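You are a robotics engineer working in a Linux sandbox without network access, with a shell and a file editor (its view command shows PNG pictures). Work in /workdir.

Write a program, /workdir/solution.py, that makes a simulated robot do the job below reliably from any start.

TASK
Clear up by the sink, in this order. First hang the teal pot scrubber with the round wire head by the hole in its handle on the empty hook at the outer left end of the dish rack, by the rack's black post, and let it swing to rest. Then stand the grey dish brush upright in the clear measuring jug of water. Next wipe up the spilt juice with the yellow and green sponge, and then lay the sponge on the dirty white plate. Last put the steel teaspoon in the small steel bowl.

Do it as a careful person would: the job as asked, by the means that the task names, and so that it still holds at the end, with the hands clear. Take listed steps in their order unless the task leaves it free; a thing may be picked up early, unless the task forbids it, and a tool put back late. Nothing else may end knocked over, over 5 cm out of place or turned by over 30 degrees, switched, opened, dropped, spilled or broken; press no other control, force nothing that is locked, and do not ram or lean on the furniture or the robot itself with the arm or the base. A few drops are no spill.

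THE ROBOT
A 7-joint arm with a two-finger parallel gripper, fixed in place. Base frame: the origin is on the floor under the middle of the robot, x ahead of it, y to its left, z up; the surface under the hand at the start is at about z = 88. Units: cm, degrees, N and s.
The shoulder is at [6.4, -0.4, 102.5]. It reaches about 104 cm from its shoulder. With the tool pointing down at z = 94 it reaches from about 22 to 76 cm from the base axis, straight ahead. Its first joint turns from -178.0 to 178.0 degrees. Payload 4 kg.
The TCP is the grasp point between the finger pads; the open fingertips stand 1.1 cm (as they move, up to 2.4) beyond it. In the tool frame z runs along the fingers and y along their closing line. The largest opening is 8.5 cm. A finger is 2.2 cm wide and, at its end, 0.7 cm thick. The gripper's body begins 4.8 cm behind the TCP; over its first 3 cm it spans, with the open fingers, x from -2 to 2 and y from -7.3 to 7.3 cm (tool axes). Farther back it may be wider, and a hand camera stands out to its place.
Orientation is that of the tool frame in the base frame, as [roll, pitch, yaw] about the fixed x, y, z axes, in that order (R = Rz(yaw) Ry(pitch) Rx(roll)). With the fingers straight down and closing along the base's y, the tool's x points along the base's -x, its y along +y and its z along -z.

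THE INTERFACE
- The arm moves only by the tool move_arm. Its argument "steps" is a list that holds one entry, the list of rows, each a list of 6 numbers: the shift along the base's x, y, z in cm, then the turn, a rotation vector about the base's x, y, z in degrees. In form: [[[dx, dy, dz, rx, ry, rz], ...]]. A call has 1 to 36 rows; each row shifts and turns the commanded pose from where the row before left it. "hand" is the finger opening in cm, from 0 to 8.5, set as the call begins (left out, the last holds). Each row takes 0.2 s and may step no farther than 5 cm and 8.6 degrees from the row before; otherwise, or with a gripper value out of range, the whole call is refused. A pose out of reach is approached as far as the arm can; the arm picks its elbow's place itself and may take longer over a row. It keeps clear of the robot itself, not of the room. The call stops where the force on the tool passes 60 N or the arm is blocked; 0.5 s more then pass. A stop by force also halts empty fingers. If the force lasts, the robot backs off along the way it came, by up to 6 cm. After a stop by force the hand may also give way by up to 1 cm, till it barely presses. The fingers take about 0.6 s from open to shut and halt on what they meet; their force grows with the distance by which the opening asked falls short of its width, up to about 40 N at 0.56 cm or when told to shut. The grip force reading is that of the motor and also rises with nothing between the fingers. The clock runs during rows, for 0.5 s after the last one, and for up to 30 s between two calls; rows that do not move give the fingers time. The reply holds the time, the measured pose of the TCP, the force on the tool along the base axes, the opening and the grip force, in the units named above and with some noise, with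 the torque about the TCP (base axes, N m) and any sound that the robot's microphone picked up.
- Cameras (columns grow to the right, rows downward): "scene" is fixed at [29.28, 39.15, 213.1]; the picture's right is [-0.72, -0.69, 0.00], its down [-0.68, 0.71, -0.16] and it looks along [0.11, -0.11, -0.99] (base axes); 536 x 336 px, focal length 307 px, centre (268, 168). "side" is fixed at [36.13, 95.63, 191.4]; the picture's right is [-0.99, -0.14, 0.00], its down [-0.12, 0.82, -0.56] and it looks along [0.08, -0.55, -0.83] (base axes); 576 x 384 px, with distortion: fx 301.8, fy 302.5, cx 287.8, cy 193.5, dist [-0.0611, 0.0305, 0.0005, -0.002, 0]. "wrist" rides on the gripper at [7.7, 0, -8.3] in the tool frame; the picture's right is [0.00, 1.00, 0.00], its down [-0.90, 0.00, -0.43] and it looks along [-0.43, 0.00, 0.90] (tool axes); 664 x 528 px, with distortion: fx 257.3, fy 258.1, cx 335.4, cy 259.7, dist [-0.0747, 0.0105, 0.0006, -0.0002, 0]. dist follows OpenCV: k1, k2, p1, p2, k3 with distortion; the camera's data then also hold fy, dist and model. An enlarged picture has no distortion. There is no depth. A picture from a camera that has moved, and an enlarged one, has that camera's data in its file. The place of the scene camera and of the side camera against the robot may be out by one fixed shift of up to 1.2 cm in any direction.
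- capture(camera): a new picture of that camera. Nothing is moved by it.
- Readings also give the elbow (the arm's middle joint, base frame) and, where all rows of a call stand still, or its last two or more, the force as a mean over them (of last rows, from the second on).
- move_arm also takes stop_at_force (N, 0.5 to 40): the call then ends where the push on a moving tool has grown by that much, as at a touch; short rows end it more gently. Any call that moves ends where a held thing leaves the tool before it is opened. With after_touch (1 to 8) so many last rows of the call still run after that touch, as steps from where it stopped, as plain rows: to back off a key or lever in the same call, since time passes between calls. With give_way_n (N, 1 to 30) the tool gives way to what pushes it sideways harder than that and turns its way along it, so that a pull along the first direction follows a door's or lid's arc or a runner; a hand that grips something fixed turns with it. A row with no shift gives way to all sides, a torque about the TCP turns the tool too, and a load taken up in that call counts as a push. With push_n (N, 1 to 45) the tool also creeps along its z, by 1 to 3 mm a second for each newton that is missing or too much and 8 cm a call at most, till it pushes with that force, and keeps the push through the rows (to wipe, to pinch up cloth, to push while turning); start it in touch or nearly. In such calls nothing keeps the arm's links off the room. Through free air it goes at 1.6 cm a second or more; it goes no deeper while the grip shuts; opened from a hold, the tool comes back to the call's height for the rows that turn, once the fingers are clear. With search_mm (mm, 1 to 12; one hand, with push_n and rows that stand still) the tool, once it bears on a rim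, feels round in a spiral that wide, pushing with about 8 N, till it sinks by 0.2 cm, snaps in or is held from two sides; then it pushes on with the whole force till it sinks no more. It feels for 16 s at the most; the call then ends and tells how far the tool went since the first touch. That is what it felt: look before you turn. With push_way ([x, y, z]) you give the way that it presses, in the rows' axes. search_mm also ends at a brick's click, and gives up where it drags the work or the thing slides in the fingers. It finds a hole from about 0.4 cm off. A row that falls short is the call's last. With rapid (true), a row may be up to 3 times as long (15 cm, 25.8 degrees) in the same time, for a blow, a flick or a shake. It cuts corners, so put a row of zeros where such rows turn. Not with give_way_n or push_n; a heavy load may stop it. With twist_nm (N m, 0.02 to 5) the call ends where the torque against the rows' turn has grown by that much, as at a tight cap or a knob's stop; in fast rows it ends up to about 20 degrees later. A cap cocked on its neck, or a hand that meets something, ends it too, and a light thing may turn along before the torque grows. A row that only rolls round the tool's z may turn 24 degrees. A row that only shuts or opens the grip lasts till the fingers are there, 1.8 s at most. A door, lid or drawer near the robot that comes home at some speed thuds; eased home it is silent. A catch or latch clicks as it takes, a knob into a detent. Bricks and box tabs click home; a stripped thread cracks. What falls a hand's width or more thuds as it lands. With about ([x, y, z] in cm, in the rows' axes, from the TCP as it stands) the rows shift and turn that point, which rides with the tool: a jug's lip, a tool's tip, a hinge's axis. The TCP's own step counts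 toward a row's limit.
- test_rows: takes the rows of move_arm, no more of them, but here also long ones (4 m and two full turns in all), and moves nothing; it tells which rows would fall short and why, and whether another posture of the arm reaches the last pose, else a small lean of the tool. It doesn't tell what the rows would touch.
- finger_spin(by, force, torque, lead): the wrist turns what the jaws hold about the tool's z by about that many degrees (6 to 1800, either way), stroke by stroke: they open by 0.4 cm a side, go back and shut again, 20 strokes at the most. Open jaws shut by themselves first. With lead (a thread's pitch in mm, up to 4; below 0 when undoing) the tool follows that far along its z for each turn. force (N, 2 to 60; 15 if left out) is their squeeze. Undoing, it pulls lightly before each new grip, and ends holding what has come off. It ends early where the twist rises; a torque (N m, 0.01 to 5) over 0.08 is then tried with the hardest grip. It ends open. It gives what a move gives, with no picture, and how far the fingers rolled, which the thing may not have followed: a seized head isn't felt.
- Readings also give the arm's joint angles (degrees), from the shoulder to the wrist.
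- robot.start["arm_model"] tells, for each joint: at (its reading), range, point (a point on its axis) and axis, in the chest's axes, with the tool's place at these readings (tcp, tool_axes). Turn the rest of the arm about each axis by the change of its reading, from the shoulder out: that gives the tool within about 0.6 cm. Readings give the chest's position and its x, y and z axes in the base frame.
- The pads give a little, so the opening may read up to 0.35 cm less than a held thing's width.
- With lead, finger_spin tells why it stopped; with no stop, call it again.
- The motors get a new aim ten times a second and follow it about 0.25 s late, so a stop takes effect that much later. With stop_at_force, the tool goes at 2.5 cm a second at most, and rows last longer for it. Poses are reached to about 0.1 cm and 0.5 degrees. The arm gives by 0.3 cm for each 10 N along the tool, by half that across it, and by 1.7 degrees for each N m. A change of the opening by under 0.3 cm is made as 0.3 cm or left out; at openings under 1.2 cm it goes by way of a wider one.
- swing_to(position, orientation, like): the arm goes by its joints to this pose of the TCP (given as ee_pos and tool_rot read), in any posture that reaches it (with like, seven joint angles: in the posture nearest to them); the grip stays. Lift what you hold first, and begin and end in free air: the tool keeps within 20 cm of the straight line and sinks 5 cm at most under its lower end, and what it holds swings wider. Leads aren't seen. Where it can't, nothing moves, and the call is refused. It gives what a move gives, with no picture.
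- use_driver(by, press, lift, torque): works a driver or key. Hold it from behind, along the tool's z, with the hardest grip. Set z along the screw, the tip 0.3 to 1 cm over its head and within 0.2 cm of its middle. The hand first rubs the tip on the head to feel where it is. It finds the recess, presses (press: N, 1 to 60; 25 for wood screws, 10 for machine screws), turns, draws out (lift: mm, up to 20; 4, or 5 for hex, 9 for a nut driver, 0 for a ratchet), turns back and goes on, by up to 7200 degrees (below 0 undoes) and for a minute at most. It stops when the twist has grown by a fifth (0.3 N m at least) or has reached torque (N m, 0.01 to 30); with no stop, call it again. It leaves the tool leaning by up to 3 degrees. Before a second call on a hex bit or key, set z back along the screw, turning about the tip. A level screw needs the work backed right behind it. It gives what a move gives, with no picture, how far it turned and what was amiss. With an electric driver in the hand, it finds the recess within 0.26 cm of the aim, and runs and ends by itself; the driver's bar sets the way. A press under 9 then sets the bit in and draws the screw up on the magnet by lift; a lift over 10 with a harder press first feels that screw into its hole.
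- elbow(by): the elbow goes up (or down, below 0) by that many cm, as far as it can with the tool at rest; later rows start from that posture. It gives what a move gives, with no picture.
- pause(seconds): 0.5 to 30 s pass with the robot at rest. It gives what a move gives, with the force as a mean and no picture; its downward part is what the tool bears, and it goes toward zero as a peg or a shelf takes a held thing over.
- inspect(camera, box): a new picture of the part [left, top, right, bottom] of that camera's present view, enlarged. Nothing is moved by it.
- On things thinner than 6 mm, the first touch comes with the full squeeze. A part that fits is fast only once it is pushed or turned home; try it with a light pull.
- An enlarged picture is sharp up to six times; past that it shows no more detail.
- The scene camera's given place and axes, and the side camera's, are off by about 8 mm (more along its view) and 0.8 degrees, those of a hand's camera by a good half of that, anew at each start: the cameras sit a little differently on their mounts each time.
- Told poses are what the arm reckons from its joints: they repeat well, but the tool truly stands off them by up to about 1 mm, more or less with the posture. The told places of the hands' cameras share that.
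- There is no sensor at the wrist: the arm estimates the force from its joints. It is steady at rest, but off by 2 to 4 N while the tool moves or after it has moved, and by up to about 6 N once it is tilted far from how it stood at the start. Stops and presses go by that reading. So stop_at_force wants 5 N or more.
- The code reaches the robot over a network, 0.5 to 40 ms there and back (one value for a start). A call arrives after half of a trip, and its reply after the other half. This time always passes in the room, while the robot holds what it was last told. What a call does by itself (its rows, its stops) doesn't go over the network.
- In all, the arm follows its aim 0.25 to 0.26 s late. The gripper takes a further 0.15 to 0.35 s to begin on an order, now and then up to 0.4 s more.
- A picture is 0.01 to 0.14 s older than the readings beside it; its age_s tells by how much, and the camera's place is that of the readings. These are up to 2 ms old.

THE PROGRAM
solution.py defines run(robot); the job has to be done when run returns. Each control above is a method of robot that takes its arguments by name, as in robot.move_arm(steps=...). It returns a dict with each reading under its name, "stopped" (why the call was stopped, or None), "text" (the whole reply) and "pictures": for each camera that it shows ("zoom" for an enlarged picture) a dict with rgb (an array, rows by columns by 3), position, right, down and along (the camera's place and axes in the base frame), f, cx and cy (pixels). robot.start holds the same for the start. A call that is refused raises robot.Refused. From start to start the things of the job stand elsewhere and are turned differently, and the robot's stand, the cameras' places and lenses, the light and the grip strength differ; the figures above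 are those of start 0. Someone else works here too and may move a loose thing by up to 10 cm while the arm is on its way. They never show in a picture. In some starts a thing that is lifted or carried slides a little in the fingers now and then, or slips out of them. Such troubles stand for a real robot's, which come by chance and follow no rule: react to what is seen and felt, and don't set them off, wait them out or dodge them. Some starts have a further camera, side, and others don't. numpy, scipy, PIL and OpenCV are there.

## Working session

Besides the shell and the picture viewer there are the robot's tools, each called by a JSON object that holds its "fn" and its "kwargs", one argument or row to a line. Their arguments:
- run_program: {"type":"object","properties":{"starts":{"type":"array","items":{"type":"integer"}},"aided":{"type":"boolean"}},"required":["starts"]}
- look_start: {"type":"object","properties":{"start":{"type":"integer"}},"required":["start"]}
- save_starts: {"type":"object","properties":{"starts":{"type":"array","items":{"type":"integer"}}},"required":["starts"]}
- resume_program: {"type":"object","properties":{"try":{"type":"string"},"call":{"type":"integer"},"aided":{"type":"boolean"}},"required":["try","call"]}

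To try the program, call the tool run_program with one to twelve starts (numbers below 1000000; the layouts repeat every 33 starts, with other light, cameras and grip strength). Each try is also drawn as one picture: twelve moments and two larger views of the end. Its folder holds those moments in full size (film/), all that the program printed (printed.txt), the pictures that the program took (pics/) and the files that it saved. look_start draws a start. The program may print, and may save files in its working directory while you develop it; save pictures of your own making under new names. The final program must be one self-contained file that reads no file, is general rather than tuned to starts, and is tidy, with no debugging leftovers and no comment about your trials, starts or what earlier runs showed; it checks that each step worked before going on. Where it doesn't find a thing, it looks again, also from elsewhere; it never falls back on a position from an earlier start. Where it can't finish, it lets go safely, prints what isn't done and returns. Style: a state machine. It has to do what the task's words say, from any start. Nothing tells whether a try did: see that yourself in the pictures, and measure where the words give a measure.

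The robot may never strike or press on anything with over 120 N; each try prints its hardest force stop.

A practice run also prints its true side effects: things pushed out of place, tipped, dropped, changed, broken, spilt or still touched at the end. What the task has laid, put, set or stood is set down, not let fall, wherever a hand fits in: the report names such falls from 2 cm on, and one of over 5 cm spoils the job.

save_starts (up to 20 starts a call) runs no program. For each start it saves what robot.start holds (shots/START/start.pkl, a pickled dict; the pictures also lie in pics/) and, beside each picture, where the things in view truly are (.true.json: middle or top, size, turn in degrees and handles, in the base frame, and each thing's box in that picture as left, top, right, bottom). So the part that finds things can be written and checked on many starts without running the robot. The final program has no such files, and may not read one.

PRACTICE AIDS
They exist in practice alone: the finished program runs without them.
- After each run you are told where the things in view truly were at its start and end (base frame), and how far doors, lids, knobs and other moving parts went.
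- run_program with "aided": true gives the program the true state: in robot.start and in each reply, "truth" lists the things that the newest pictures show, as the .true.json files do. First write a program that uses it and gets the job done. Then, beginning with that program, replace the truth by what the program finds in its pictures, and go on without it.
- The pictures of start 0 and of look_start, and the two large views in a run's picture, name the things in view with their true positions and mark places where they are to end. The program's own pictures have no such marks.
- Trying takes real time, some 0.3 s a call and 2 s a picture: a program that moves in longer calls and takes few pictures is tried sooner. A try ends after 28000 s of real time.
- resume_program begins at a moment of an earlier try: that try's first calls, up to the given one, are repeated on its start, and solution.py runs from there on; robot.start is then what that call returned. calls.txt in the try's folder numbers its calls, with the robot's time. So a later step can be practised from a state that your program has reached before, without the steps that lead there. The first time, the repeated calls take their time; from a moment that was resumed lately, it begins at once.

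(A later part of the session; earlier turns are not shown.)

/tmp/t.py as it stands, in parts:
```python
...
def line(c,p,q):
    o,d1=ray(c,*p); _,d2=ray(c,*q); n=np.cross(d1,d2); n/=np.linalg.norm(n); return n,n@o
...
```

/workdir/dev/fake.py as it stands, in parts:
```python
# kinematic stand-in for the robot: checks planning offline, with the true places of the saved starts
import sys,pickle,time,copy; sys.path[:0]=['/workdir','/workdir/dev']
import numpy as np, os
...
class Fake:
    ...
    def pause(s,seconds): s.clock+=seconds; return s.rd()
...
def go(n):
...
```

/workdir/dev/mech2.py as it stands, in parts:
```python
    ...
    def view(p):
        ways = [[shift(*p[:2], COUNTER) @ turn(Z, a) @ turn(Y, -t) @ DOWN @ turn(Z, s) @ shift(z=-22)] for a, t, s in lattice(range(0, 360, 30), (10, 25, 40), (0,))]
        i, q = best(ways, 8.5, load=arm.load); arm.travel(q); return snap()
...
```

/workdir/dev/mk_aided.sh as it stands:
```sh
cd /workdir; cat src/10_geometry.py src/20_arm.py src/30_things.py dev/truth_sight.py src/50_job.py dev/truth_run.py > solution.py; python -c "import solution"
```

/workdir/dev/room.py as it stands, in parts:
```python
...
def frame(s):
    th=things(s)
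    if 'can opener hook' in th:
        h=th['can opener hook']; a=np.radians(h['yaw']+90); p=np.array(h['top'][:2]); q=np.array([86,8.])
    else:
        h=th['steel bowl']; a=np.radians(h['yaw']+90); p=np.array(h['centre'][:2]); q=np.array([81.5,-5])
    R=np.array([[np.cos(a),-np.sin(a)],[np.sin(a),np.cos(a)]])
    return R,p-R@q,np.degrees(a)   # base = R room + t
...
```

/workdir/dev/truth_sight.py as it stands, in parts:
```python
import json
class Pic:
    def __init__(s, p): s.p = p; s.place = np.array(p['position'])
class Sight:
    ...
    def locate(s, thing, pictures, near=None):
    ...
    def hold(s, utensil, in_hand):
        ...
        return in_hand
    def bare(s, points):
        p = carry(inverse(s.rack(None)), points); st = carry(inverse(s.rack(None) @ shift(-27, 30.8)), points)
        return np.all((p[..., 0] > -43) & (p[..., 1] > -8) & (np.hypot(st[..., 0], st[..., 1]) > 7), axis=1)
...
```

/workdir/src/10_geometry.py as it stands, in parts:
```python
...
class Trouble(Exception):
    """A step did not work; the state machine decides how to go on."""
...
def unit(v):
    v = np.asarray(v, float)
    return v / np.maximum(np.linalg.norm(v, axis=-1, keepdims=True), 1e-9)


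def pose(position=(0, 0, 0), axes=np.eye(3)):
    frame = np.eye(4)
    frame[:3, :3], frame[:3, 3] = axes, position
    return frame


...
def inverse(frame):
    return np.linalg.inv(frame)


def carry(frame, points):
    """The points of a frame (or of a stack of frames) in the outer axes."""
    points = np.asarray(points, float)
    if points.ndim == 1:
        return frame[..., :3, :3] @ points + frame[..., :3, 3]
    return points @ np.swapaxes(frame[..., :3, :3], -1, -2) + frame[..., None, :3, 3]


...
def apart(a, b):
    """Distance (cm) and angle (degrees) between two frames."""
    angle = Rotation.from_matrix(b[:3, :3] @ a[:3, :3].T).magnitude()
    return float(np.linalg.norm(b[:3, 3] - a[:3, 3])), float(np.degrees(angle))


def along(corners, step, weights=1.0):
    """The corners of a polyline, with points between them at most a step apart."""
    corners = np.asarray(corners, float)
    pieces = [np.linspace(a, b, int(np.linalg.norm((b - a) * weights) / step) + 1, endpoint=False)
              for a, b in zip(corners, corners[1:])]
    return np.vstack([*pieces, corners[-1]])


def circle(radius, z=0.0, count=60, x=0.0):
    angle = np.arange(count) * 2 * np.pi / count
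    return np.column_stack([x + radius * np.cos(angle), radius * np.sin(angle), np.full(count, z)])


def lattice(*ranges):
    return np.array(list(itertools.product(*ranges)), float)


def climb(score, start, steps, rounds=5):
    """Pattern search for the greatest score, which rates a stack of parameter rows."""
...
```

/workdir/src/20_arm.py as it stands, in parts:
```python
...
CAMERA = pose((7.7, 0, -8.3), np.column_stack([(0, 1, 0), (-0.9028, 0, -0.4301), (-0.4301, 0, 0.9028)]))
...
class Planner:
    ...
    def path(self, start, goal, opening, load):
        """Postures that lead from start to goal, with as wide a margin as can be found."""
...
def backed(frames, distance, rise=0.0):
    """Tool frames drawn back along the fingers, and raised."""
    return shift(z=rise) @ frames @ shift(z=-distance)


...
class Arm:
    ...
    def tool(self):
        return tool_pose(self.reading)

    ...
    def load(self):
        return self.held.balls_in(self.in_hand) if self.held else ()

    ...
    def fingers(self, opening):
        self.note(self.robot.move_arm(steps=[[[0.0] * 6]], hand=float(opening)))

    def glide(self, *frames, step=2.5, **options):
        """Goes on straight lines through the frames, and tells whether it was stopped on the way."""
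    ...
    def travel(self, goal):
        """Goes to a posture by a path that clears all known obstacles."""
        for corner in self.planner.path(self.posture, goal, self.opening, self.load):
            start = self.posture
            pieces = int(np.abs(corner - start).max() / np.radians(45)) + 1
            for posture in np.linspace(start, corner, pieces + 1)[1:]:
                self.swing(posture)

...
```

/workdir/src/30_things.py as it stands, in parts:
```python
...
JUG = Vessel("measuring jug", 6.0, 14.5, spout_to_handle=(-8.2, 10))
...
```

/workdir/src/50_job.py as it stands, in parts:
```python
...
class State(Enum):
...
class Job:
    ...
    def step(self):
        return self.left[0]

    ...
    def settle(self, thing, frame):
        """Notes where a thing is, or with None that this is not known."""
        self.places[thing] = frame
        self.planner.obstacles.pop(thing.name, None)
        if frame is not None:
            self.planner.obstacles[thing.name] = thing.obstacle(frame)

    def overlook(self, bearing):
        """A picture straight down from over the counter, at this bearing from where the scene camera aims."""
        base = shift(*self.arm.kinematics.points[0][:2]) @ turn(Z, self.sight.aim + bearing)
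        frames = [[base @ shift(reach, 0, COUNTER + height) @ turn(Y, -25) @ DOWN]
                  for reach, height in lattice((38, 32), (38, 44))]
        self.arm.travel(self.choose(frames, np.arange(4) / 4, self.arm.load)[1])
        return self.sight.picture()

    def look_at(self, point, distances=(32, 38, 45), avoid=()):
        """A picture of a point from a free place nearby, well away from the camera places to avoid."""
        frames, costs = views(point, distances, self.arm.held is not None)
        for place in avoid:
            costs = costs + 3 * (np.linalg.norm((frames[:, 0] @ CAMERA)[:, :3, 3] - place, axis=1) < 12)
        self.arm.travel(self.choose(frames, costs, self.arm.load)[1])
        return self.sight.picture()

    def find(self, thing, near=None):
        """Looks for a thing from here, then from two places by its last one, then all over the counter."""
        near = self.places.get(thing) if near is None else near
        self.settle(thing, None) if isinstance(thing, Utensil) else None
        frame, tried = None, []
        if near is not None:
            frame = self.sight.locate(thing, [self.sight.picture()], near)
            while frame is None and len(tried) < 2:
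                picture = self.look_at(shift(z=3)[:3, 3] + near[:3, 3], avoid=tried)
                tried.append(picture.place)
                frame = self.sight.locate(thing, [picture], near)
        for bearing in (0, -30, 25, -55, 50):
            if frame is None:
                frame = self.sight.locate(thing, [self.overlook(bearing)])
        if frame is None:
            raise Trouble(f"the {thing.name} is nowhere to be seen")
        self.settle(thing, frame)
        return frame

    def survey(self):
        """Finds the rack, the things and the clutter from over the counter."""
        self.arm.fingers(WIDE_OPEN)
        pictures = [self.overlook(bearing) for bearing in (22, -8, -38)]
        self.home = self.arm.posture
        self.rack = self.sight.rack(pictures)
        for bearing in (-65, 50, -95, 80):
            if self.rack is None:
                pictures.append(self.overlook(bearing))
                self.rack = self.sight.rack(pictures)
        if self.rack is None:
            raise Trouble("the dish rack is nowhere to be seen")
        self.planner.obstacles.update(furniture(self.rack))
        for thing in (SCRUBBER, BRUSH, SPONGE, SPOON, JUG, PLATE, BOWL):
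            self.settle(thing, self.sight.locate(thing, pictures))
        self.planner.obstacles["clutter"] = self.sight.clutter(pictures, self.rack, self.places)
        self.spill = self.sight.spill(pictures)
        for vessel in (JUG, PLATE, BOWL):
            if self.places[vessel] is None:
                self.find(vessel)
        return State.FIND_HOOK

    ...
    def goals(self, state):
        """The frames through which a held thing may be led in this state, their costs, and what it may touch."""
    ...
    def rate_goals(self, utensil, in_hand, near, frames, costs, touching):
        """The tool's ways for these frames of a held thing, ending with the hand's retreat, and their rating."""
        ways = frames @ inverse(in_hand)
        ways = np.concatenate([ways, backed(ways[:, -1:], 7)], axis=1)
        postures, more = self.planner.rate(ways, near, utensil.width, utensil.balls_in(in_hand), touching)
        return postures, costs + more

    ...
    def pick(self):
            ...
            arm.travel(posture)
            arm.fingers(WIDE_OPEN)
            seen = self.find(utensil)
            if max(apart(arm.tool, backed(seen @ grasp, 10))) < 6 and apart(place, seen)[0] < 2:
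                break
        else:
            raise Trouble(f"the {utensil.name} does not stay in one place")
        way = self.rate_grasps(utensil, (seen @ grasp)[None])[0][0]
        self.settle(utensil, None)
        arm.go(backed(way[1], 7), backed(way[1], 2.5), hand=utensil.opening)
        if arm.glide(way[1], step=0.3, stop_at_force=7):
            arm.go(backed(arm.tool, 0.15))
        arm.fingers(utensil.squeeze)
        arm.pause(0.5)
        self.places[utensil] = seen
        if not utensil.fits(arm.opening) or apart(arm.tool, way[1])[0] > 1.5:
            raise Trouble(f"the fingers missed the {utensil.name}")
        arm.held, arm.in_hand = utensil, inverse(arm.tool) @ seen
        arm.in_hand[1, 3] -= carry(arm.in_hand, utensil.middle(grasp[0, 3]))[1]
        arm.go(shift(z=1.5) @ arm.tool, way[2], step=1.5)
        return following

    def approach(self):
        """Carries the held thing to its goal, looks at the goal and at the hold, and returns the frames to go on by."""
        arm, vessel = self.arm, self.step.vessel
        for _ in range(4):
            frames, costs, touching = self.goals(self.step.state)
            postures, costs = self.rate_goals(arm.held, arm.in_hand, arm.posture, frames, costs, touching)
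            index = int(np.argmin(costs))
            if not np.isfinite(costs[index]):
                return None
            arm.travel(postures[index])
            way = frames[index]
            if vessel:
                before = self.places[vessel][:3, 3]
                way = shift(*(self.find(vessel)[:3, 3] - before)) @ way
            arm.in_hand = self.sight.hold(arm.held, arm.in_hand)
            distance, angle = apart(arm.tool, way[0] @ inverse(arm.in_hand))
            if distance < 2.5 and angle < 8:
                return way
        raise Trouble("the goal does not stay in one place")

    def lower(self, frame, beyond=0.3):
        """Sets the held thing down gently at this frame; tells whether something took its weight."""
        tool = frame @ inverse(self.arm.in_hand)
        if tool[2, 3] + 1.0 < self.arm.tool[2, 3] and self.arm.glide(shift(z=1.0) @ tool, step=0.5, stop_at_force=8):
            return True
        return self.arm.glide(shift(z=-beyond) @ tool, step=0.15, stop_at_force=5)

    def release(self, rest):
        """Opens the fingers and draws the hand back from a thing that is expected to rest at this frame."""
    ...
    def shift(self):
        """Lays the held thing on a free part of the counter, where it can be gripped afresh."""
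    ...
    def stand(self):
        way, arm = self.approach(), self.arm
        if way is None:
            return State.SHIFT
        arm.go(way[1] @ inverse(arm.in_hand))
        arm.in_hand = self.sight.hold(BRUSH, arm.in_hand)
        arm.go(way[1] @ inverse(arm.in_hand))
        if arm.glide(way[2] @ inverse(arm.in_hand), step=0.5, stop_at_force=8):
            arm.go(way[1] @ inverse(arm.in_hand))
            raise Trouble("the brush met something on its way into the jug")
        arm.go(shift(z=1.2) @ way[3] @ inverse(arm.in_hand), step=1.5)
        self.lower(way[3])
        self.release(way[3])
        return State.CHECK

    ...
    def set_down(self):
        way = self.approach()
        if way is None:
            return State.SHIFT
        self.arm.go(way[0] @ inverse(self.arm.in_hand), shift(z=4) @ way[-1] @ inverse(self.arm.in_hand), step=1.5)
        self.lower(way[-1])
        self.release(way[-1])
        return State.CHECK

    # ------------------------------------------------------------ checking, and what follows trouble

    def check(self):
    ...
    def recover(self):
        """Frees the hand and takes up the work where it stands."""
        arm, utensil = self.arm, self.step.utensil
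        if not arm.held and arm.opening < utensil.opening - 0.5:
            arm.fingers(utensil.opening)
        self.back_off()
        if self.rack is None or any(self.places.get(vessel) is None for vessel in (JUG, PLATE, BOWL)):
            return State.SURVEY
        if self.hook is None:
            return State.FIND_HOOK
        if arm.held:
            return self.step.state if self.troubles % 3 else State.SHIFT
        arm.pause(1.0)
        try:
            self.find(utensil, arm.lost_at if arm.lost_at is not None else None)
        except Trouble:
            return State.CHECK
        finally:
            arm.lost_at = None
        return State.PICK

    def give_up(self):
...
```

View /workdir/view/a.png

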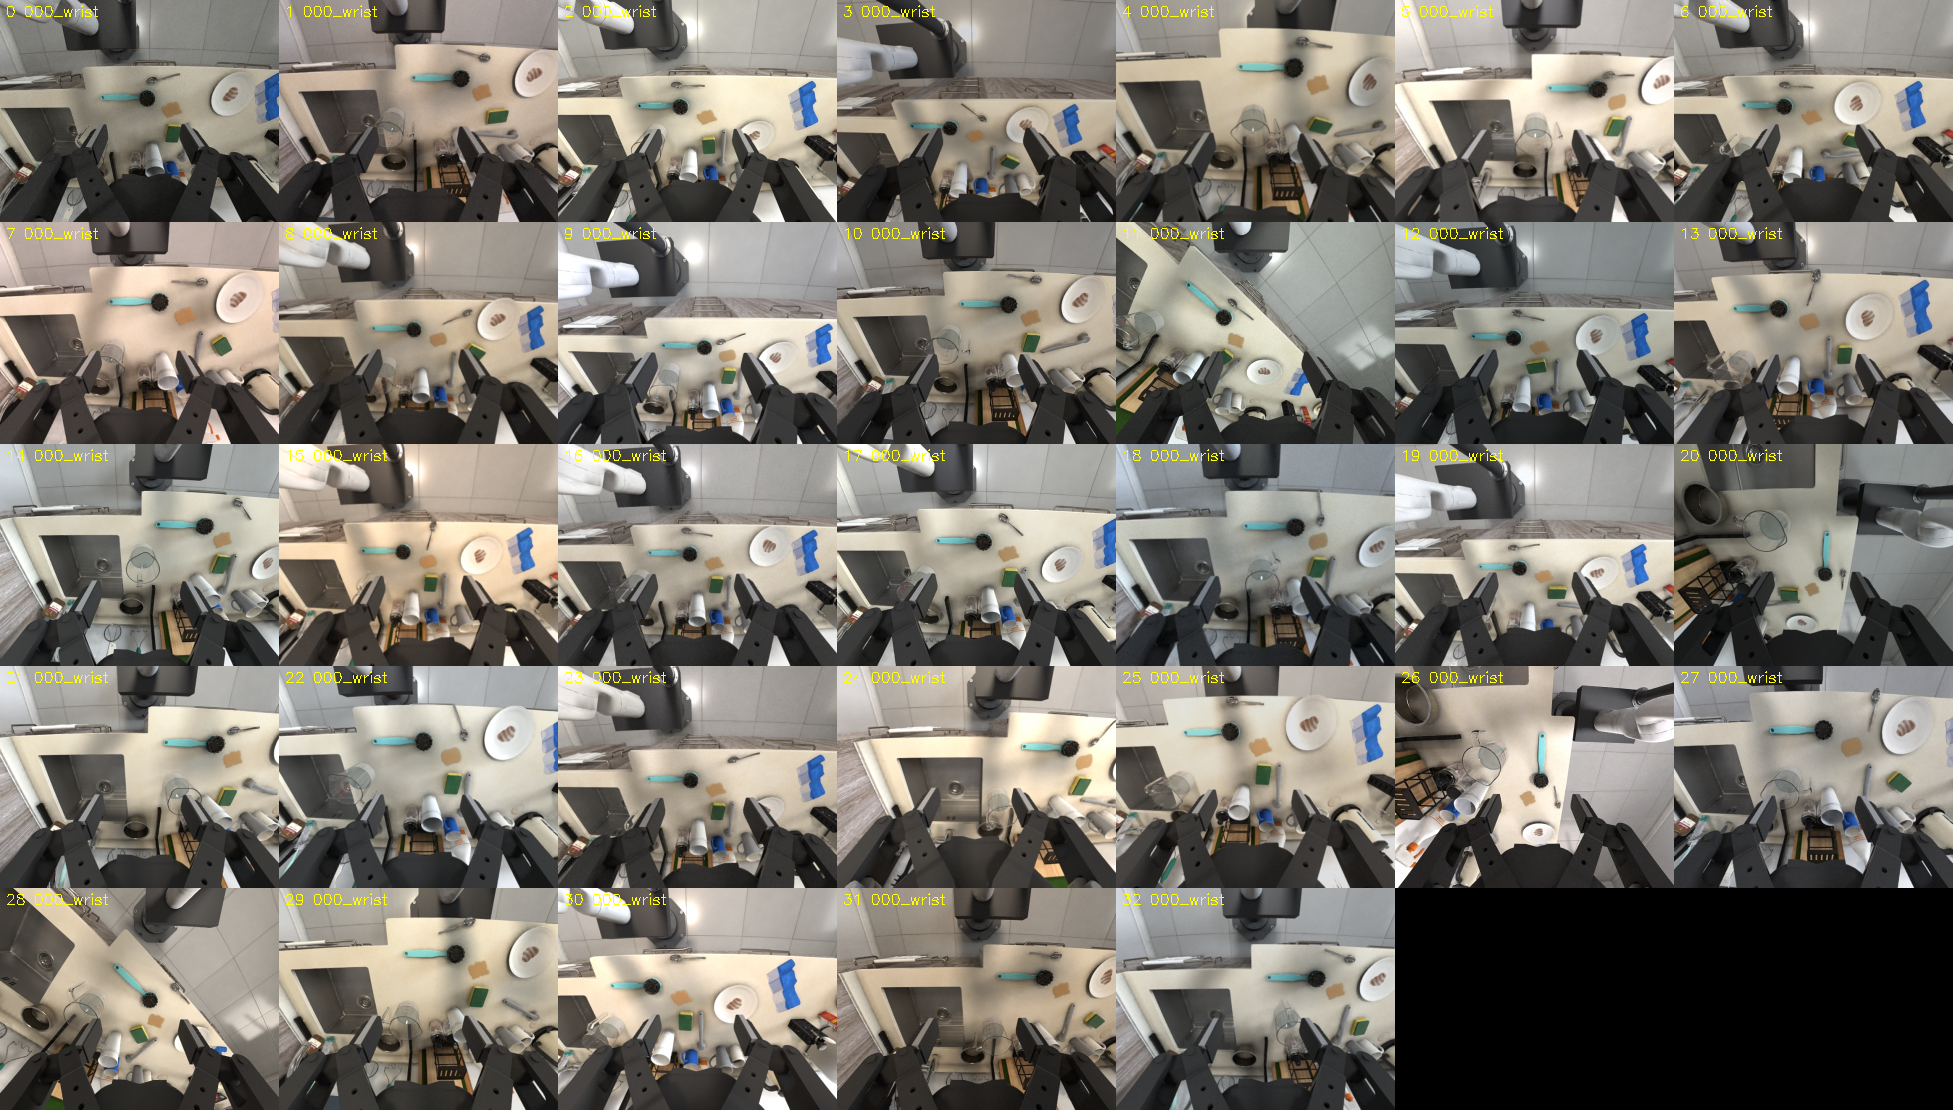

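```bash
cd /workdir && cat > dev/fing.py <<'E'
import sys,glob,cv2,numpy as np,pickle
ims=[]
for s in (0,2,9,20,26,18,24,7):
    im=cv2.imread(glob.glob(f'shots/{s}/pics/*wrist.png')[0])[270:470,90:590]
    im=(255*(im/255.)**0.6).astype(np.uint8)
    im=cv2.resize(im,None,fx=2,fy=2,interpolation=cv2.INTER_CUBIC)
    for u in range(100,590,50): cv2.line(im,((u-90)*2,0),((u-90)*2,8),(0,0,255),1); cv2.putText(im,str(u),((u-90)*2-12,20),0,0.4,(0,0,255),1)
    for v in range(280,470,20): cv2.line(im,(0,(v-270)*2),(8,(v-270)*2),(0,0,255),1); cv2.putText(im,str(v),(10,(v-270)*2+4),0,0.4,(0,0,255),1)
    ims.append(im)
cv2.imwrite('view/a.png',np.vstack([np.hstack(ims[i:i+2]) for i in range(0,6,2)]))
st=pickle.load(open('shots/0/start.pkl','rb')); p=st['pictures']['wrist']; print({k:(v if k!='rgb' else v.shape) for k,v in p.items()})
E
python dev/fing.py
```

```text
{'position': array([ 21.21,  24.11, 132.02]), 'right': array([0.    , 1.    , 0.0013]), 'down': array([ 9.028e-01, -7.000e-04,  4.301e-01]), 'along': array([ 0.4301,  0.0011, -0.9028]), 'f': 257.3, 'cx': 335.4, 'cy': 259.7, 'fy': 258.1, 'dist': array([-0.0747,  0.0105,  0.0006, -0.0002,  0.    ]), 'model': 'radial', 'age_s': 0.019, 'rgb': (528, 664, 3)}
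```

View /workdir/view/a.png

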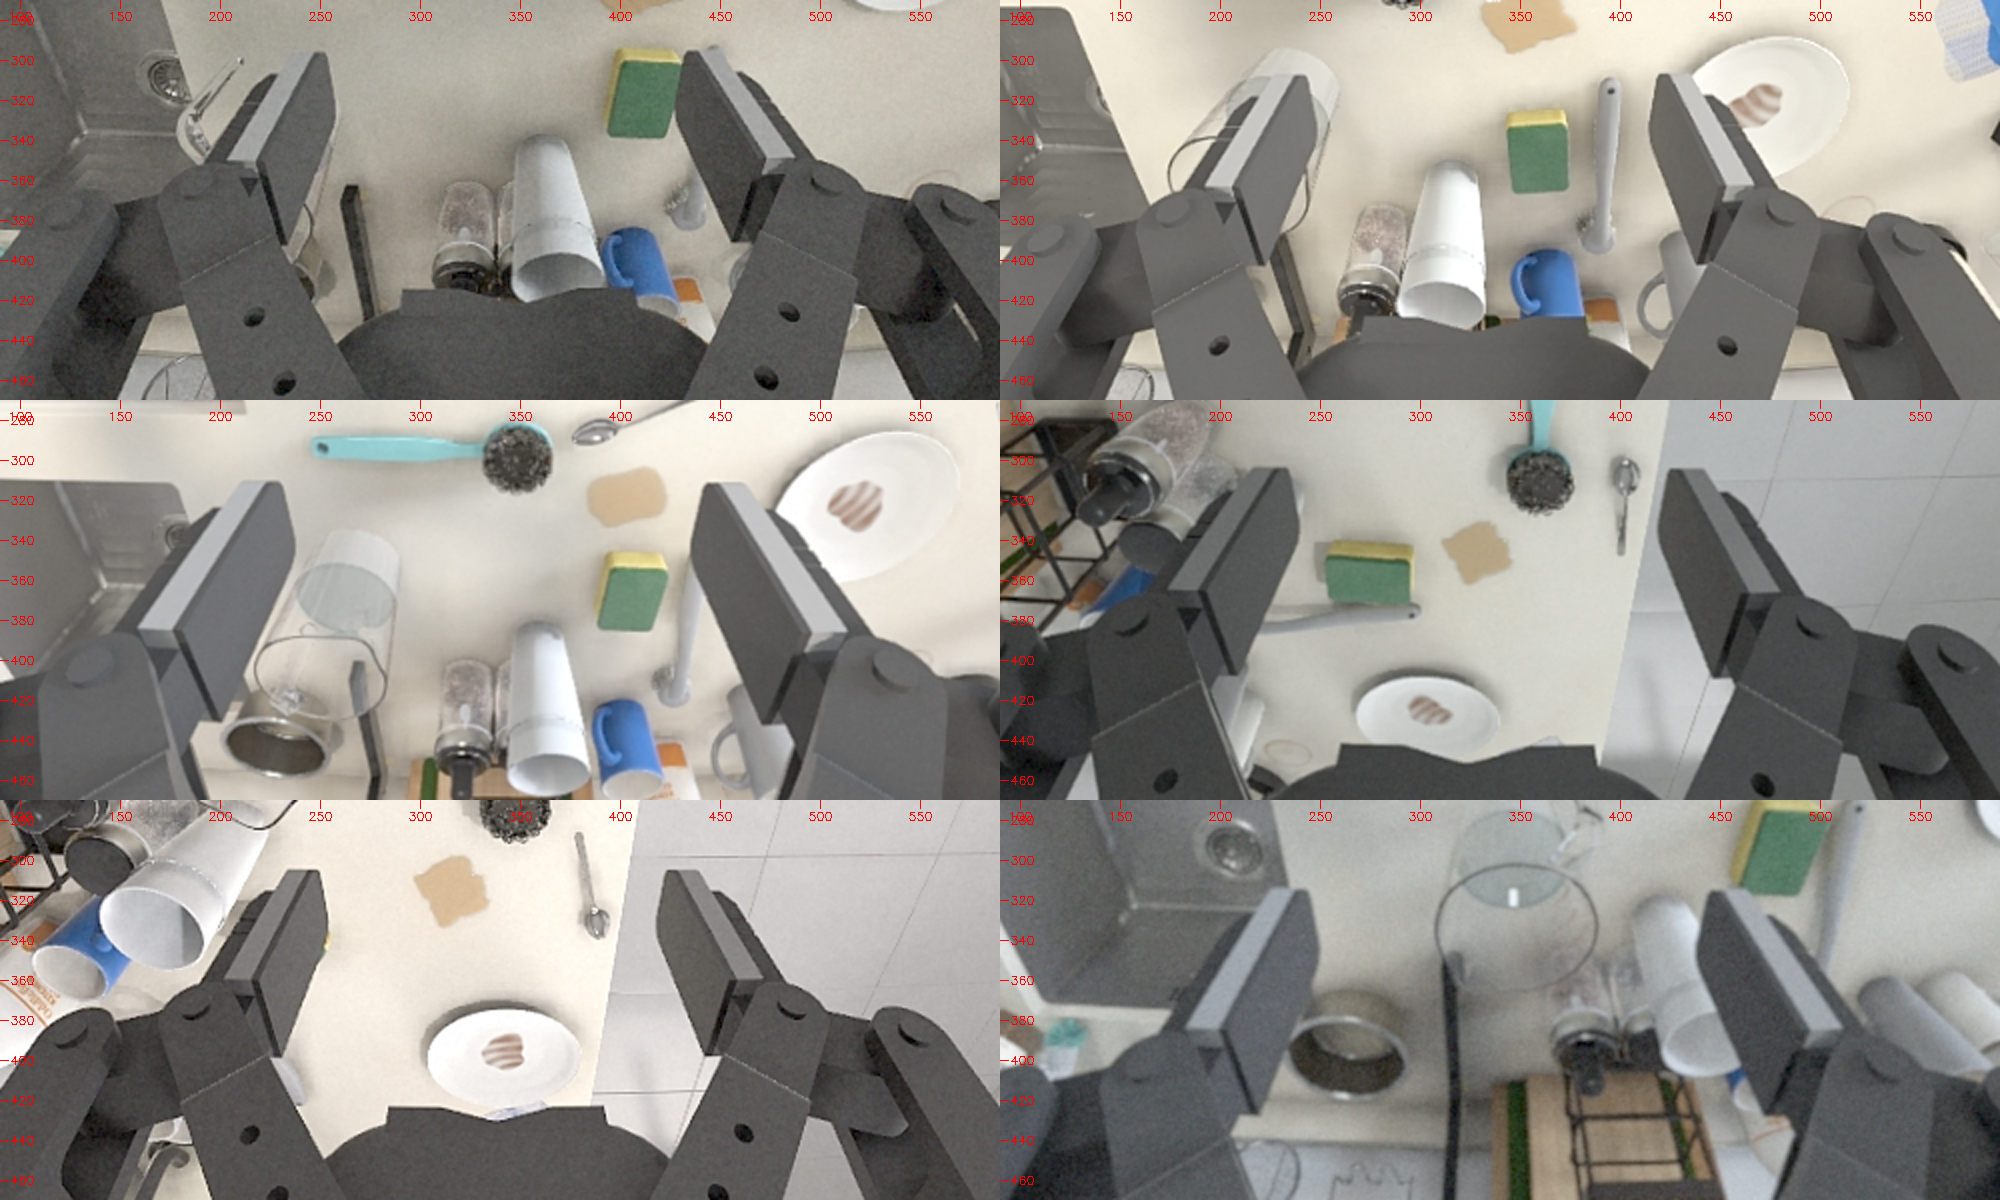

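```bash
cd /workdir && python - <<'E'
import pickle,numpy as np
from scipy.spatial.transform import Rotation as R
for s in range(33):
    st=pickle.load(open(f'shots/{s}/start.pkl','rb')); p=st['pictures']['wrist']
    T=R.from_euler('xyz',st['tool_rot'],degrees=True).as_matrix()
    print(s,((p['position']-st['ee_pos'])@T).round(2),(p['along']@T).round(3),(p['right']@T).round(3),p['f'],p['cx'],p['cy'],p['rgb'].shape,st['grip_width'],p['dist'][:2])
E
```

```text
0 [ 7.66 -0.01 -8.33] [-0.43   0.001  0.903] [-0.     1.    -0.001] 257.3 335.4 259.7 (528, 664, 3) 8.53 [-0.0747  0.0105]
1 [ 7.7   0.02 -8.3 ] [-0.433 -0.     0.901] [-0.001  1.    -0.   ] 257.3 335.4 259.7 (528, 664, 3) 8.53 [-0.0747  0.0105]
2 [ 7.68 -0.02 -8.3 ] [-0.43   0.     0.903] [-0.001  1.    -0.   ] 257.3 335.4 259.7 (528, 664, 3) 8.52 [-0.0747  0.0105]
3 [ 7.66 -0.02 -8.3 ] [-0.429 -0.001  0.903] [0.    1.    0.002] 257.3 335.4 259.7 (528, 664, 3) 8.52 [-0.0747  0.0105]
4 [ 7.71  0.01 -8.28] [-0.431 -0.001  0.902] [-0.002  1.     0.001] 257.3 335.4 259.7 (528, 664, 3) 8.53 [-0.0747  0.0105]
5 [ 7.71  0.05 -8.33] [-0.429 -0.001  0.903] [-0.     1.     0.001] 257.3 335.4 259.7 (528, 664, 3) 8.52 [-0.0747  0.0105]
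6 [ 7.7   0.04 -8.32] [-0.431  0.001  0.902] [-0.     1.    -0.001] 257.3 335.4 259.7 (528, 664, 3) 8.53 [-0.0747  0.0105]
7 [ 7.69 -0.02 -8.29] [-0.431  0.001  0.902] [ 0.     1.    -0.002] 257.3 335.4 259.7 (528, 664, 3) 8.5 [-0.0747  0.0105]
8 [ 7.69  0.01 -8.3 ] [-0.43   0.001  0.903] [-0.001  1.    -0.002] 257.3 335.4 259.7 (528, 664, 3) 8.51 [-0.0747  0.0105]
9 [ 7.68  0.03 -8.33] [-0.431 -0.001  0.902] [-0.001  1.     0.001] 257.3 335.4 259.7 (528, 664, 3) 8.52 [-0.0747  0.0105]
10 [ 7.68  0.01 -8.31] [-0.431  0.     0.902] [-0.001  1.    -0.001] 257.3 335.4 259.7 (528, 664, 3) 8.52 [-0.0747  0.0105]
11 [ 7.72 -0.05 -8.31] [-0.433 -0.     0.902] [0.001 1.    0.001] 257.3 335.4 259.7 (528, 664, 3) 8.5 [-0.0747  0.0105]
12 [ 7.73  0.02 -8.32] [-0.431 -0.     0.902] [-0.  1.  0.] 257.3 335.4 259.7 (528, 664, 3) 8.53 [-0.0747  0.0105]
13 [ 7.71  0.03 -8.33] [-0.43   0.001  0.903] [ 0.001  1.    -0.   ] 257.3 335.4 259.7 (528, 664, 3) 8.51 [-0.0747  0.0105]
14 [ 7.68  0.01 -8.33] [-0.429 -0.001  0.903] [0.    1.    0.001] 257.3 335.4 259.7 (528, 664, 3) 8.52 [-0.0747  0.0105]
15 [ 7.67 -0.01 -8.31] [-0.43  -0.     0.903] [0. 1. 0.] 257.3 335.4 259.7 (528, 664, 3) 8.52 [-0.0747  0.0105]
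16 [ 7.69  0.   -8.3 ] [-0.43  -0.001  0.903] [-0.     1.     0.001] 257.3 335.4 259.7 (528, 664, 3) 8.52 [-0.0747  0.0105]
17 [ 7.71  0.01 -8.32] [-0.431  0.001  0.902] [-0.001  1.    -0.001] 257.3 335.4 259.7 (528, 664, 3) 8.53 [-0.0747  0.0105]
18 [ 7.66  0.   -8.3 ] [-0.431 -0.001  0.902] [0.    1.    0.001] 257.3 335.4 259.7 (528, 664, 3) 8.53 [-0.0747  0.0105]
19 [ 7.64  0.02 -8.32] [-0.43  -0.     0.903] [0. 1. 0.] 257.3 335.4 259.7 (528, 664, 3) 8.52 [-0.0747  0.0105]
20 [ 7.67 -0.03 -8.31] [-0.432  0.     0.902] [-0.001  1.    -0.   ] 257.3 335.4 259.7 (528, 664, 3) 8.53 [-0.0747  0.0105]
21 [ 7.69 -0.02 -8.33] [-0.431  0.     0.902] [-0.  1. -0.] 257.3 335.4 259.7 (528, 664, 3) 8.51 [-0.0747  0.0105]
22 [ 7.72 -0.01 -8.29] [-0.431  0.     0.902] [0.001 1.    0.   ] 257.3 335.4 259.7 (528, 664, 3) 8.5 [-0.0747  0.0105]
23 [ 7.68  0.04 -8.31] [-0.43   0.002  0.903] [ 0.     1.    -0.002] 257.3 335.4 259.7 (528, 664, 3) 8.52 [-0.0747  0.0105]
24 [ 7.71 -0.02 -8.28] [-0.43   0.001  0.903] [-0.     1.    -0.002] 257.3 335.4 259.7 (528, 664, 3) 8.53 [-0.0747  0.0105]
25 [ 7.68 -0.02 -8.32] [-0.429 -0.     0.903] [0. 1. 0.] 257.3 335.4 259.7 (528, 664, 3) 8.53 [-0.0747  0.0105]
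26 [ 7.6  -0.02 -8.13] [-0.43  -0.001  0.903] [-0.002  1.     0.001] 257.3 335.4 259.7 (528, 664, 3) 8.53 [-0.0747  0.0105]
27 [ 7.72 -0.03 -8.34] [-0.431  0.001  0.902] [-0.     1.    -0.001] 257.3 335.4 259.7 (528, 664, 3) 8.51 [-0.0747  0.0105]
28 [ 7.75  0.01 -8.29] [-0.432  0.001  0.902] [ 0.001  1.    -0.   ] 257.3 335.4 259.7 (528, 664, 3) 8.52 [-0.0747  0.0105]
29 [ 7.69 -0.   -8.29] [-0.43   0.     0.903] [-0.001  1.    -0.001] 257.3 335.4 259.7 (528, 664, 3) 8.5 [-0.0747  0.0105]
30 [ 7.67  0.05 -8.33] [-0.431  0.     0.903] [-0.001  1.    -0.   ] 257.3 335.4 259.7 (528, 664, 3) 8.52 [-0.0747  0.0105]
31 [ 7.71  0.   -8.31] [-0.43  -0.001  0.903] [-0.001  1.     0.   ] 257.3 335.4 259.7 (528, 664, 3) 8.51 [-0.0747  0.0105]
32 [ 7.67 -0.03 -8.31] [-0.432 -0.001  0.902] [-0.001  1.     0.001] 257.3 335.4 259.7 (528, 664, 3) 8.51 [-0.0747  0.0105]
```

```bash
cd /workdir && cat > src/35_pictures.py <<'E'


# ---------------------------------------------------------------- pictures

def edge_field(image):
    """The direction of the edge at each pixel, as the cosine and sine of its double; 0 where there is no edge."""
    image = cv2.GaussianBlur(image, (0, 0), 0.8)
    du, dv = cv2.Sobel(image, -1, 1, 0), cv2.Sobel(image, -1, 0, 1)
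    uu, vv, uv = (du * du).sum(axis=2), (dv * dv).sum(axis=2), (du * dv).sum(axis=2)
    strength = uu + vv
    grain = 8 * np.percentile(strength[strength > 0], 35) + 1e-3
    sharp = np.dstack([vv - uu, -2 * uv]) / (cv2.dilate(strength, np.ones((3, 3))) + grain)[..., None]
    return (0.6 * sharp + 1.1 * cv2.GaussianBlur(sharp, (0, 0), 2.0)).astype(np.float32)


def doubled(directions):
    u, v = directions[..., 0], directions[..., 1]
    return np.stack([u * u - v * v, 2 * u * v], axis=-1) / (u * u + v * v + 1e-12)[..., None]


def line(corners, step=0.5):
    """An outline along a polyline: rows of a point, a direction and, for a rod, its radius (a fourth column)."""
    rows = along(corners, step)
    middles, directions = (rows[1:] + rows[:-1]) / 2, unit(np.diff(rows[:, :3], axis=0))
    if rows.shape[1] == 3:
        return np.column_stack([middles, directions, np.zeros(len(middles))])
    return np.vstack([np.column_stack([middles[:, :3], directions, side * middles[:, 3]]) for side in (1, -1)])


def ring(radius, z, x=0.0, count=48):
    points = circle(radius, z, count, x)
    return line([*points, points[0]], np.inf)


def mirrored(outline):
    return np.vstack([outline, outline * (1, -1, 1, 1, -1, 1, 1)])


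class Picture:
    """A picture of the hand's camera, with the camera's true frame and a mask of what the hand hides."""

    def __init__(self, data, mounting):
        told = pose(data["position"], np.column_stack([data["right"], data["down"], data["along"]]))
        self.tool = told @ inverse(CAMERA)
        self.frame = self.tool @ mounting
        self.place = self.frame[:3, 3]
        self.focal, self.centre = np.array([data["f"], data.get("fy", data["f"])]), (data["cx"], data["cy"])
        self.distortion = data.get("dist", np.zeros(5))
        self.light = np.log(np.asarray(data["rgb"], np.float32) + 16)
        self.clear = np.ones(self.light.shape[:2], np.float32)

    @cached_property
    def edges(self):
        return edge_field(self.light)

    def project(self, points):
        local = (points - self.place) @ self.frame[:3, :3]
        x, y = np.clip(np.moveaxis(local[..., :2] / np.maximum(local[..., 2:], 1e-3), -1, 0), -2.5, 2.5)
        k1, k2, p1, p2, k3 = self.distortion
        r = x * x + y * y
        grown = 1 + r * (k1 + r * (k2 + r * k3)) + 2 * (p1 * y + p2 * x)
        return np.stack([x * grown + p2 * r, y * grown + p1 * r], axis=-1) * self.focal + self.centre

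    @staticmethod
    def sample(layer, pixels):
        return cv2.remap(layer, pixels.astype(np.float32), None, cv2.INTER_LINEAR)

    def hide(self, points):
        """Masks what lies behind the hull of these points."""
        cv2.fillConvexPoly(self.clear, cv2.convexHull(self.project(points).astype(np.int32)), 0.0)

    def trace(self, frames, outline):
        """For each frame and point of an outline, how well an edge runs along it, and whether it is in view."""
        points, directions = carry(frames, outline[:, :3]), outline[:, 3:6] @ np.swapaxes(frames[:, :3, :3], 1, 2)
        points = points + outline[:, 6:] * unit(np.cross(directions, points - self.place))
        pixels = self.project(points)
        wanted = doubled(self.project(points + 0.05 * directions) - pixels)
        clear = self.sample(self.clear, pixels)
        return clear * np.sum(self.sample(self.edges, pixels) * wanted, axis=-1), clear
E
cat > dev/vis.py <<'E'
import sys,glob,json,pickle,os
sys.path.insert(0,'/workdir/dev')
os.chdir('/workdir')
_src=''.join(open(f).read() for f in sorted(glob.glob('src/*.py')))
exec(compile(_src,'all','exec'),globals())
def data(f):
    f=f.replace('.png','').replace('.json','')
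    c=json.load(open(f+'.json')); c={k:(np.array(v) if isinstance(v,list) else v) for k,v in c.items()}
    c['rgb']=cv2.imread(f+'.png')[...,::-1].copy(); return c
def shot(s): return data(glob.glob(f'shots/{s}/pics/*wrist.png')[0])
def canvas(p,sc=2,gamma=0.7):
    im=(255*np.clip((np.exp(p.light)-16)/255,0,1)**gamma).astype(np.uint8)[...,::-1]
    return cv2.resize(np.ascontiguousarray(im),None,fx=sc,fy=sc,interpolation=cv2.INTER_CUBIC)
def draw(im,p,frame,outline,sc=2,col=(0,0,255)):
    P=carry(frame,outline[:,:3])
    if outline.shape[1]>3:
        D=outline[:,3:6]@frame[:3,:3].T; P=P+outline[:,6:]*unit(np.cross(D,P-p.place))
    for u,v in p.project(P): cv2.circle(im,(int(round(((u+.5)*sc-.5)*16)),int(round(((v+.5)*sc-.5)*16))),16,col,-1,cv2.LINE_AA,4)
def grid(ims,n,out='view/a.png'):
    H=max(i.shape[0] for i in ims); W=max(i.shape[1] for i in ims)
    ims=[cv2.copyMakeBorder(i,0,H-i.shape[0],0,W-i.shape[1],0) for i in ims]
    while len(ims)%n: ims.append(ims[0]*0)
    cv2.imwrite(out,np.vstack([np.hstack(ims[i:i+n]) for i in range(0,len(ims),n)]))
def label(im,t,y=16): cv2.putText(im,str(t),(4,y),0,0.55,(0,0,0),3); cv2.putText(im,str(t),(4,y),0,0.55,(0,255,255),1); return im
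def shifts(rows):
    F=np.tile(np.eye(4),(len(rows),1,1)); F[:,:3,3]=rows[:,:3]; return F
E
cat > dev/fing2.py <<'E'
from vis import *
def model(q):
    yi,yo,tip,base,xa,xb,ys=q
    return mirrored(np.vstack([line([(xa,yo,tip),(xa,yi,tip)],0.15),line([(xa-.3,yi,tip),(xb+.3,yi,tip)],0.25),line([(xb,yi,tip-.3),(xb,yi,base)],0.3),
        line([(xa,yo,tip-.2),(xa,yo,base)],0.4),line([(xa,ys,tip-.2),(xa,ys,base)],0.4),line([(xa,ys,base),(xa,yo,base)],0.15)]))
q=np.array([4.26,4.96,1.1,-2.65,1.1,-1.1,4.45])
ps=[Picture(shot(s),CAMERA) for s in range(33)]
def fit(p,M,start=None):
    sc=lambda rows: p.trace(p.tool@CAMERA@shifts(rows)@inverse(CAMERA),M)[0].mean(1)
    if start is None:
        L=lattice(np.arange(-1.2,1.21,.1),np.arange(-1.2,1.21,.1),np.arange(-1.8,1.81,.15)); start=L[np.argmax(sc(L))]
    return climb(sc,start,(0.05,0.05,0.1))
T=[fit(p,model(q)) for p in ps]
for it in range(4):
    def tot(qs): return np.array([np.mean([p.trace((p.tool@CAMERA@shift(*t[0])@inverse(CAMERA))[None],model(x))[0].mean() for p,t in zip(ps,T)]) for x in qs])
    for k in range(7):
        qs=q+np.outer(np.arange(-.2,.21,.02),np.eye(7)[k]); q=qs[np.argmax(tot(qs))]
    T=[fit(p,model(q),None if it==1 else t[0]) for p,t in zip(ps,T)]
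    print(q.round(2),np.mean([t[1] for t in T]).round(3),np.mean([t[0] for t in T],0).round(2),np.std([t[0] for t in T],0).round(2),flush=True)
print(' '.join('%d:%s %.2f'%(s,t[0].round(2),t[1]) for s,t in enumerate(T)))
ims=[]
for s in (0,2,9,18):
    p=ps[s]; im=canvas(p,3); draw(im,p,p.tool@CAMERA@shift(*T[s][0])@inverse(CAMERA),model(q),3); ims.append(im[280*3:450*3,150*3:520*3][::1,::1])
grid([cv2.resize(i,None,fx=.8,fy=.8,interpolation=cv2.INTER_AREA) for i in ims],2)
E
timeout 550 python dev/fing2.py
```

```text
[ 4.28  4.96  1.1  -2.63  1.08 -1.08  4.45] 0.723 [ 0.06 -0.02 -0.1 ] [0.29 0.27 0.54]
[ 4.28  4.98  1.08 -2.63  1.06 -1.08  4.45] 0.734 [ 0.06 -0.03 -0.09] [0.29 0.27 0.54]
[ 4.28  4.98  1.08 -2.63  1.06 -1.08  4.45] 0.734 [ 0.06 -0.03 -0.09] [0.29 0.27 0.54]
[ 4.28  4.98  1.08 -2.63  1.06 -1.08  4.45] 0.734 [ 0.06 -0.03 -0.09] [0.29 0.27 0.54]
0:[ 0.36 -0.43  0.72] 0.69 1:[-0.19 -0.32 -0.44] 0.72 2:[-0.22  0.16  0.99] 0.70 3:[ 0.57 -0.27 -0.72] 0.76 4:[-0.07  0.24 -1.01] 0.79 5:[-0.42 -0.02 -0.63] 0.75 6:[ 0.26 -0.47  0.26] 0.77 7:[-0.29  0.    0.27] 0.74 8:[ 0.04 -0.22 -0.1 ] 0.79 9:[ 0.01 -0.08 -1.14] 0.75 10:[ 0.03  0.21 -0.54] 0.73 11:[ 0.59 -0.03 -0.49] 0.71 12:[ 0.15 -0.25 -0.42] 0.76 13:[0.36 0.36 0.04] 0.70 14:[ 0.02  0.72 -0.36] 0.67 15:[ 0.38  0.28 -0.09] 0.81 16:[-0.33  0.06 -0.14] 0.76 17:[-0.27  0.01 -0.17] 0.67 18:[ 0.36  0.19 -0.58] 0.72 19:[-0.1  -0.04  0.36] 0.75 20:[-0.32 -0.16  0.02] 0.77 21:[ 0.18 -0.06 -0.12] 0.69 22:[ 0.31 -0.04  0.14] 0.70 23:[ 0.58  0.18 -0.43] 0.77 24:[-0.23 -0.64  0.82] 0.77 25:[-0.28 -0.52  0.33] 0.80 26:[0.03 0.09 1.17] 0.74 27:[ 0.1   0.01 -0.39] 0.70 28:[-0.12  0.2  -0.09] 0.68 29:[ 0.26 -0.24 -0.62] 0.74 30:[-0.17 -0.17  0.57] 0.78 31:[-0.04  0.03 -0.21] 0.63 32:[ 0.5   0.09 -0.1 ] 0.69
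```

View /workdir/view/a.png

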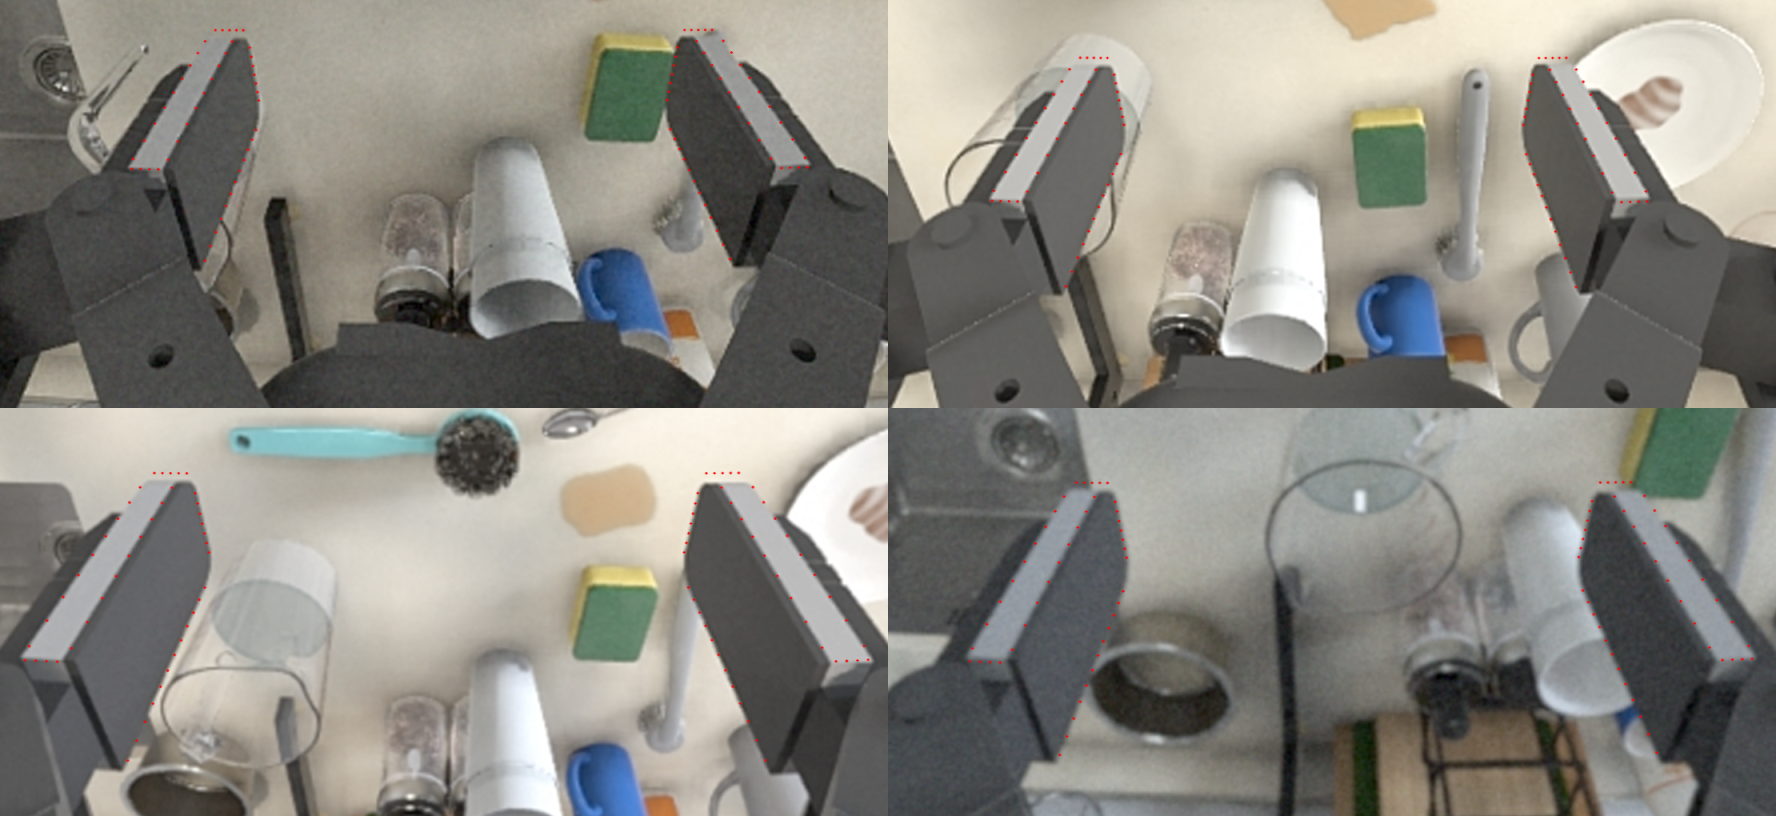

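```bash
cd /workdir && python - <<'E'
import re
s=open('src/50_job.py').read()
old=s[s.index("    def find(self, thing, near=None):"):s.index("    def survey(self):")]
new='''    def find(self, thing, from_here=True):
        """Looks for a thing from here, then from two places by its last one, then all over the counter."""
        near, frame, tried = self.places.get(thing), None, []
        if near is not None:
            if from_here:
                frame = self.sight.locate(thing, [self.sight.picture()], near)
            while frame is None and len(tried) < 2:
                picture = self.look_at(near[:3, 3] + 3 * Z, avoid=tried)
                tried.append(picture.place)
                frame = self.sight.locate(thing, [picture], near)
        for bearing in (0, -30, 25, -55, 50):
            if frame is None:
                frame = self.sight.locate(thing, [self.overlook(bearing)])
        if frame is None:
            raise Trouble(f"the {thing.name} is nowhere to be seen")
        self.settle(thing, frame)
        return frame

    def confirm(self, thing):
        """A last look from where the hand is: has the thing been moved since it was found?"""
        if self.sight.gone(thing, self.places[thing]):
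            raise Trouble(f"the {thing.name} is no longer where it was")

'''
s=s.replace(old,new)
s=s.replace('''        self.settle(utensil, None)
        arm.go(backed(way[1], 7), backed(way[1], 2.5), hand=utensil.opening)
        if arm.glide(way[1], step=0.3, stop_at_force=7):
            arm.go(backed(arm.tool, 0.15))
        arm.fingers(utensil.squeeze)
        arm.pause(0.5)
        self.places[utensil] = seen
''','''        del self.planner.obstacles[utensil.name]
        arm.go(backed(way[1], 7), backed(way[1], 2.5), hand=utensil.opening)
        if arm.glide(way[1], step=0.3, stop_at_force=7):
            arm.go(backed(arm.tool, 0.15))
        self.confirm(utensil)
        arm.fingers(utensil.squeeze)
        arm.pause(0.5)
''')
old=s[s.index("    def approach(self):"):s.index("    def lower(self")]
new='''    def approach(self):
        """Looks for the goal, carries the held thing there, checks the hold and returns the frames to go on by."""
        arm = self.arm
        if self.step.vessel:
            self.find(self.step.vessel, from_here=False)
        for _ in range(4):
            frames, costs, touching = self.goals(self.step.state)
            postures, costs = self.rate_goals(arm.held, arm.in_hand, arm.posture, frames, costs, touching)
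            index = int(np.argmin(costs))
            if not np.isfinite(costs[index]):
                return None
            arm.travel(postures[index])
            arm.in_hand = self.sight.hold(arm.held, arm.in_hand)
            distance, angle = apart(arm.tool, frames[index, 0] @ inverse(arm.in_hand))
            if distance < 2.5 and angle < 8:
                return frames[index]
        raise Trouble(f"the {arm.held.name} keeps sliding in the fingers")

'''
s=s.replace(old,new)
s=s.replace('''        arm.go(way[1] @ inverse(arm.in_hand))
        if arm.glide(way[2] @ inverse(arm.in_hand), step=0.5, stop_at_force=8):
            arm.go(way[1] @ inverse(arm.in_hand))
            raise Trouble("the brush met something on its way into the jug")
''','''        arm.go(way[1] @ inverse(arm.in_hand))
        if (arm.glide(way[2] @ inverse(arm.in_hand), step=0.5, stop_at_force=8)
                or self.sight.gone(JUG, self.places[JUG])):
            arm.go(way[1] @ inverse(arm.in_hand))
            raise Trouble("the brush did not go into the jug")
''')
s=s.replace('''        self.lower(way[-1])
        self.release(way[-1])
        return State.CHECK

    # ------------------------------------------------------------ checking''','''        self.lower(way[-1])
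        self.confirm(self.step.vessel)
        self.release(way[-1])
        return State.CHECK

    # ------------------------------------------------------------ checking''')
s=s.replace('''        try:
            self.find(utensil, arm.lost_at if arm.lost_at is not None else None)
        except Trouble:
            return State.CHECK
        finally:
            arm.lost_at = None
''','''        if arm.lost_at is not None:
            self.places[utensil], arm.lost_at = arm.lost_at, None
        try:
            self.find(utensil, from_here=False)
        except Trouble:
            return State.CHECK
''')
open('src/50_job.py','w').write(s)
t=open('dev/truth_sight.py').read()
t=t.replace("    def bare(s, points):",'''    def gone(s, thing, frame):
        s.picture(); now = s.locate(thing, [], frame)
        return thing.name.split()[-1] in ' '.join(s.now) and apart(now, frame)[0] > 1.5
    def bare(s, points):''')
t=t.replace("class Pic:","class Pic:")
open('dev/truth_sight.py','w').write(t)
E
sh dev/mk_aided.sh && timeout 200 python dev/fake.py 0 2>&1 | tail -5
```

```text
--- 0
lay@150 check@165 pick@167 put@179 check@205 park@209 cpu 12
[t0 l0 s1 0.6] HANG 2.1(6) [t38 l0 s0 1.7] STAND 1.4(23) [t-15 l0 s1 0.2] WIPE 0.1(24) LAY 0.4(9) [t0 l0 s1 0.5] PUT 1.4(14)
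```

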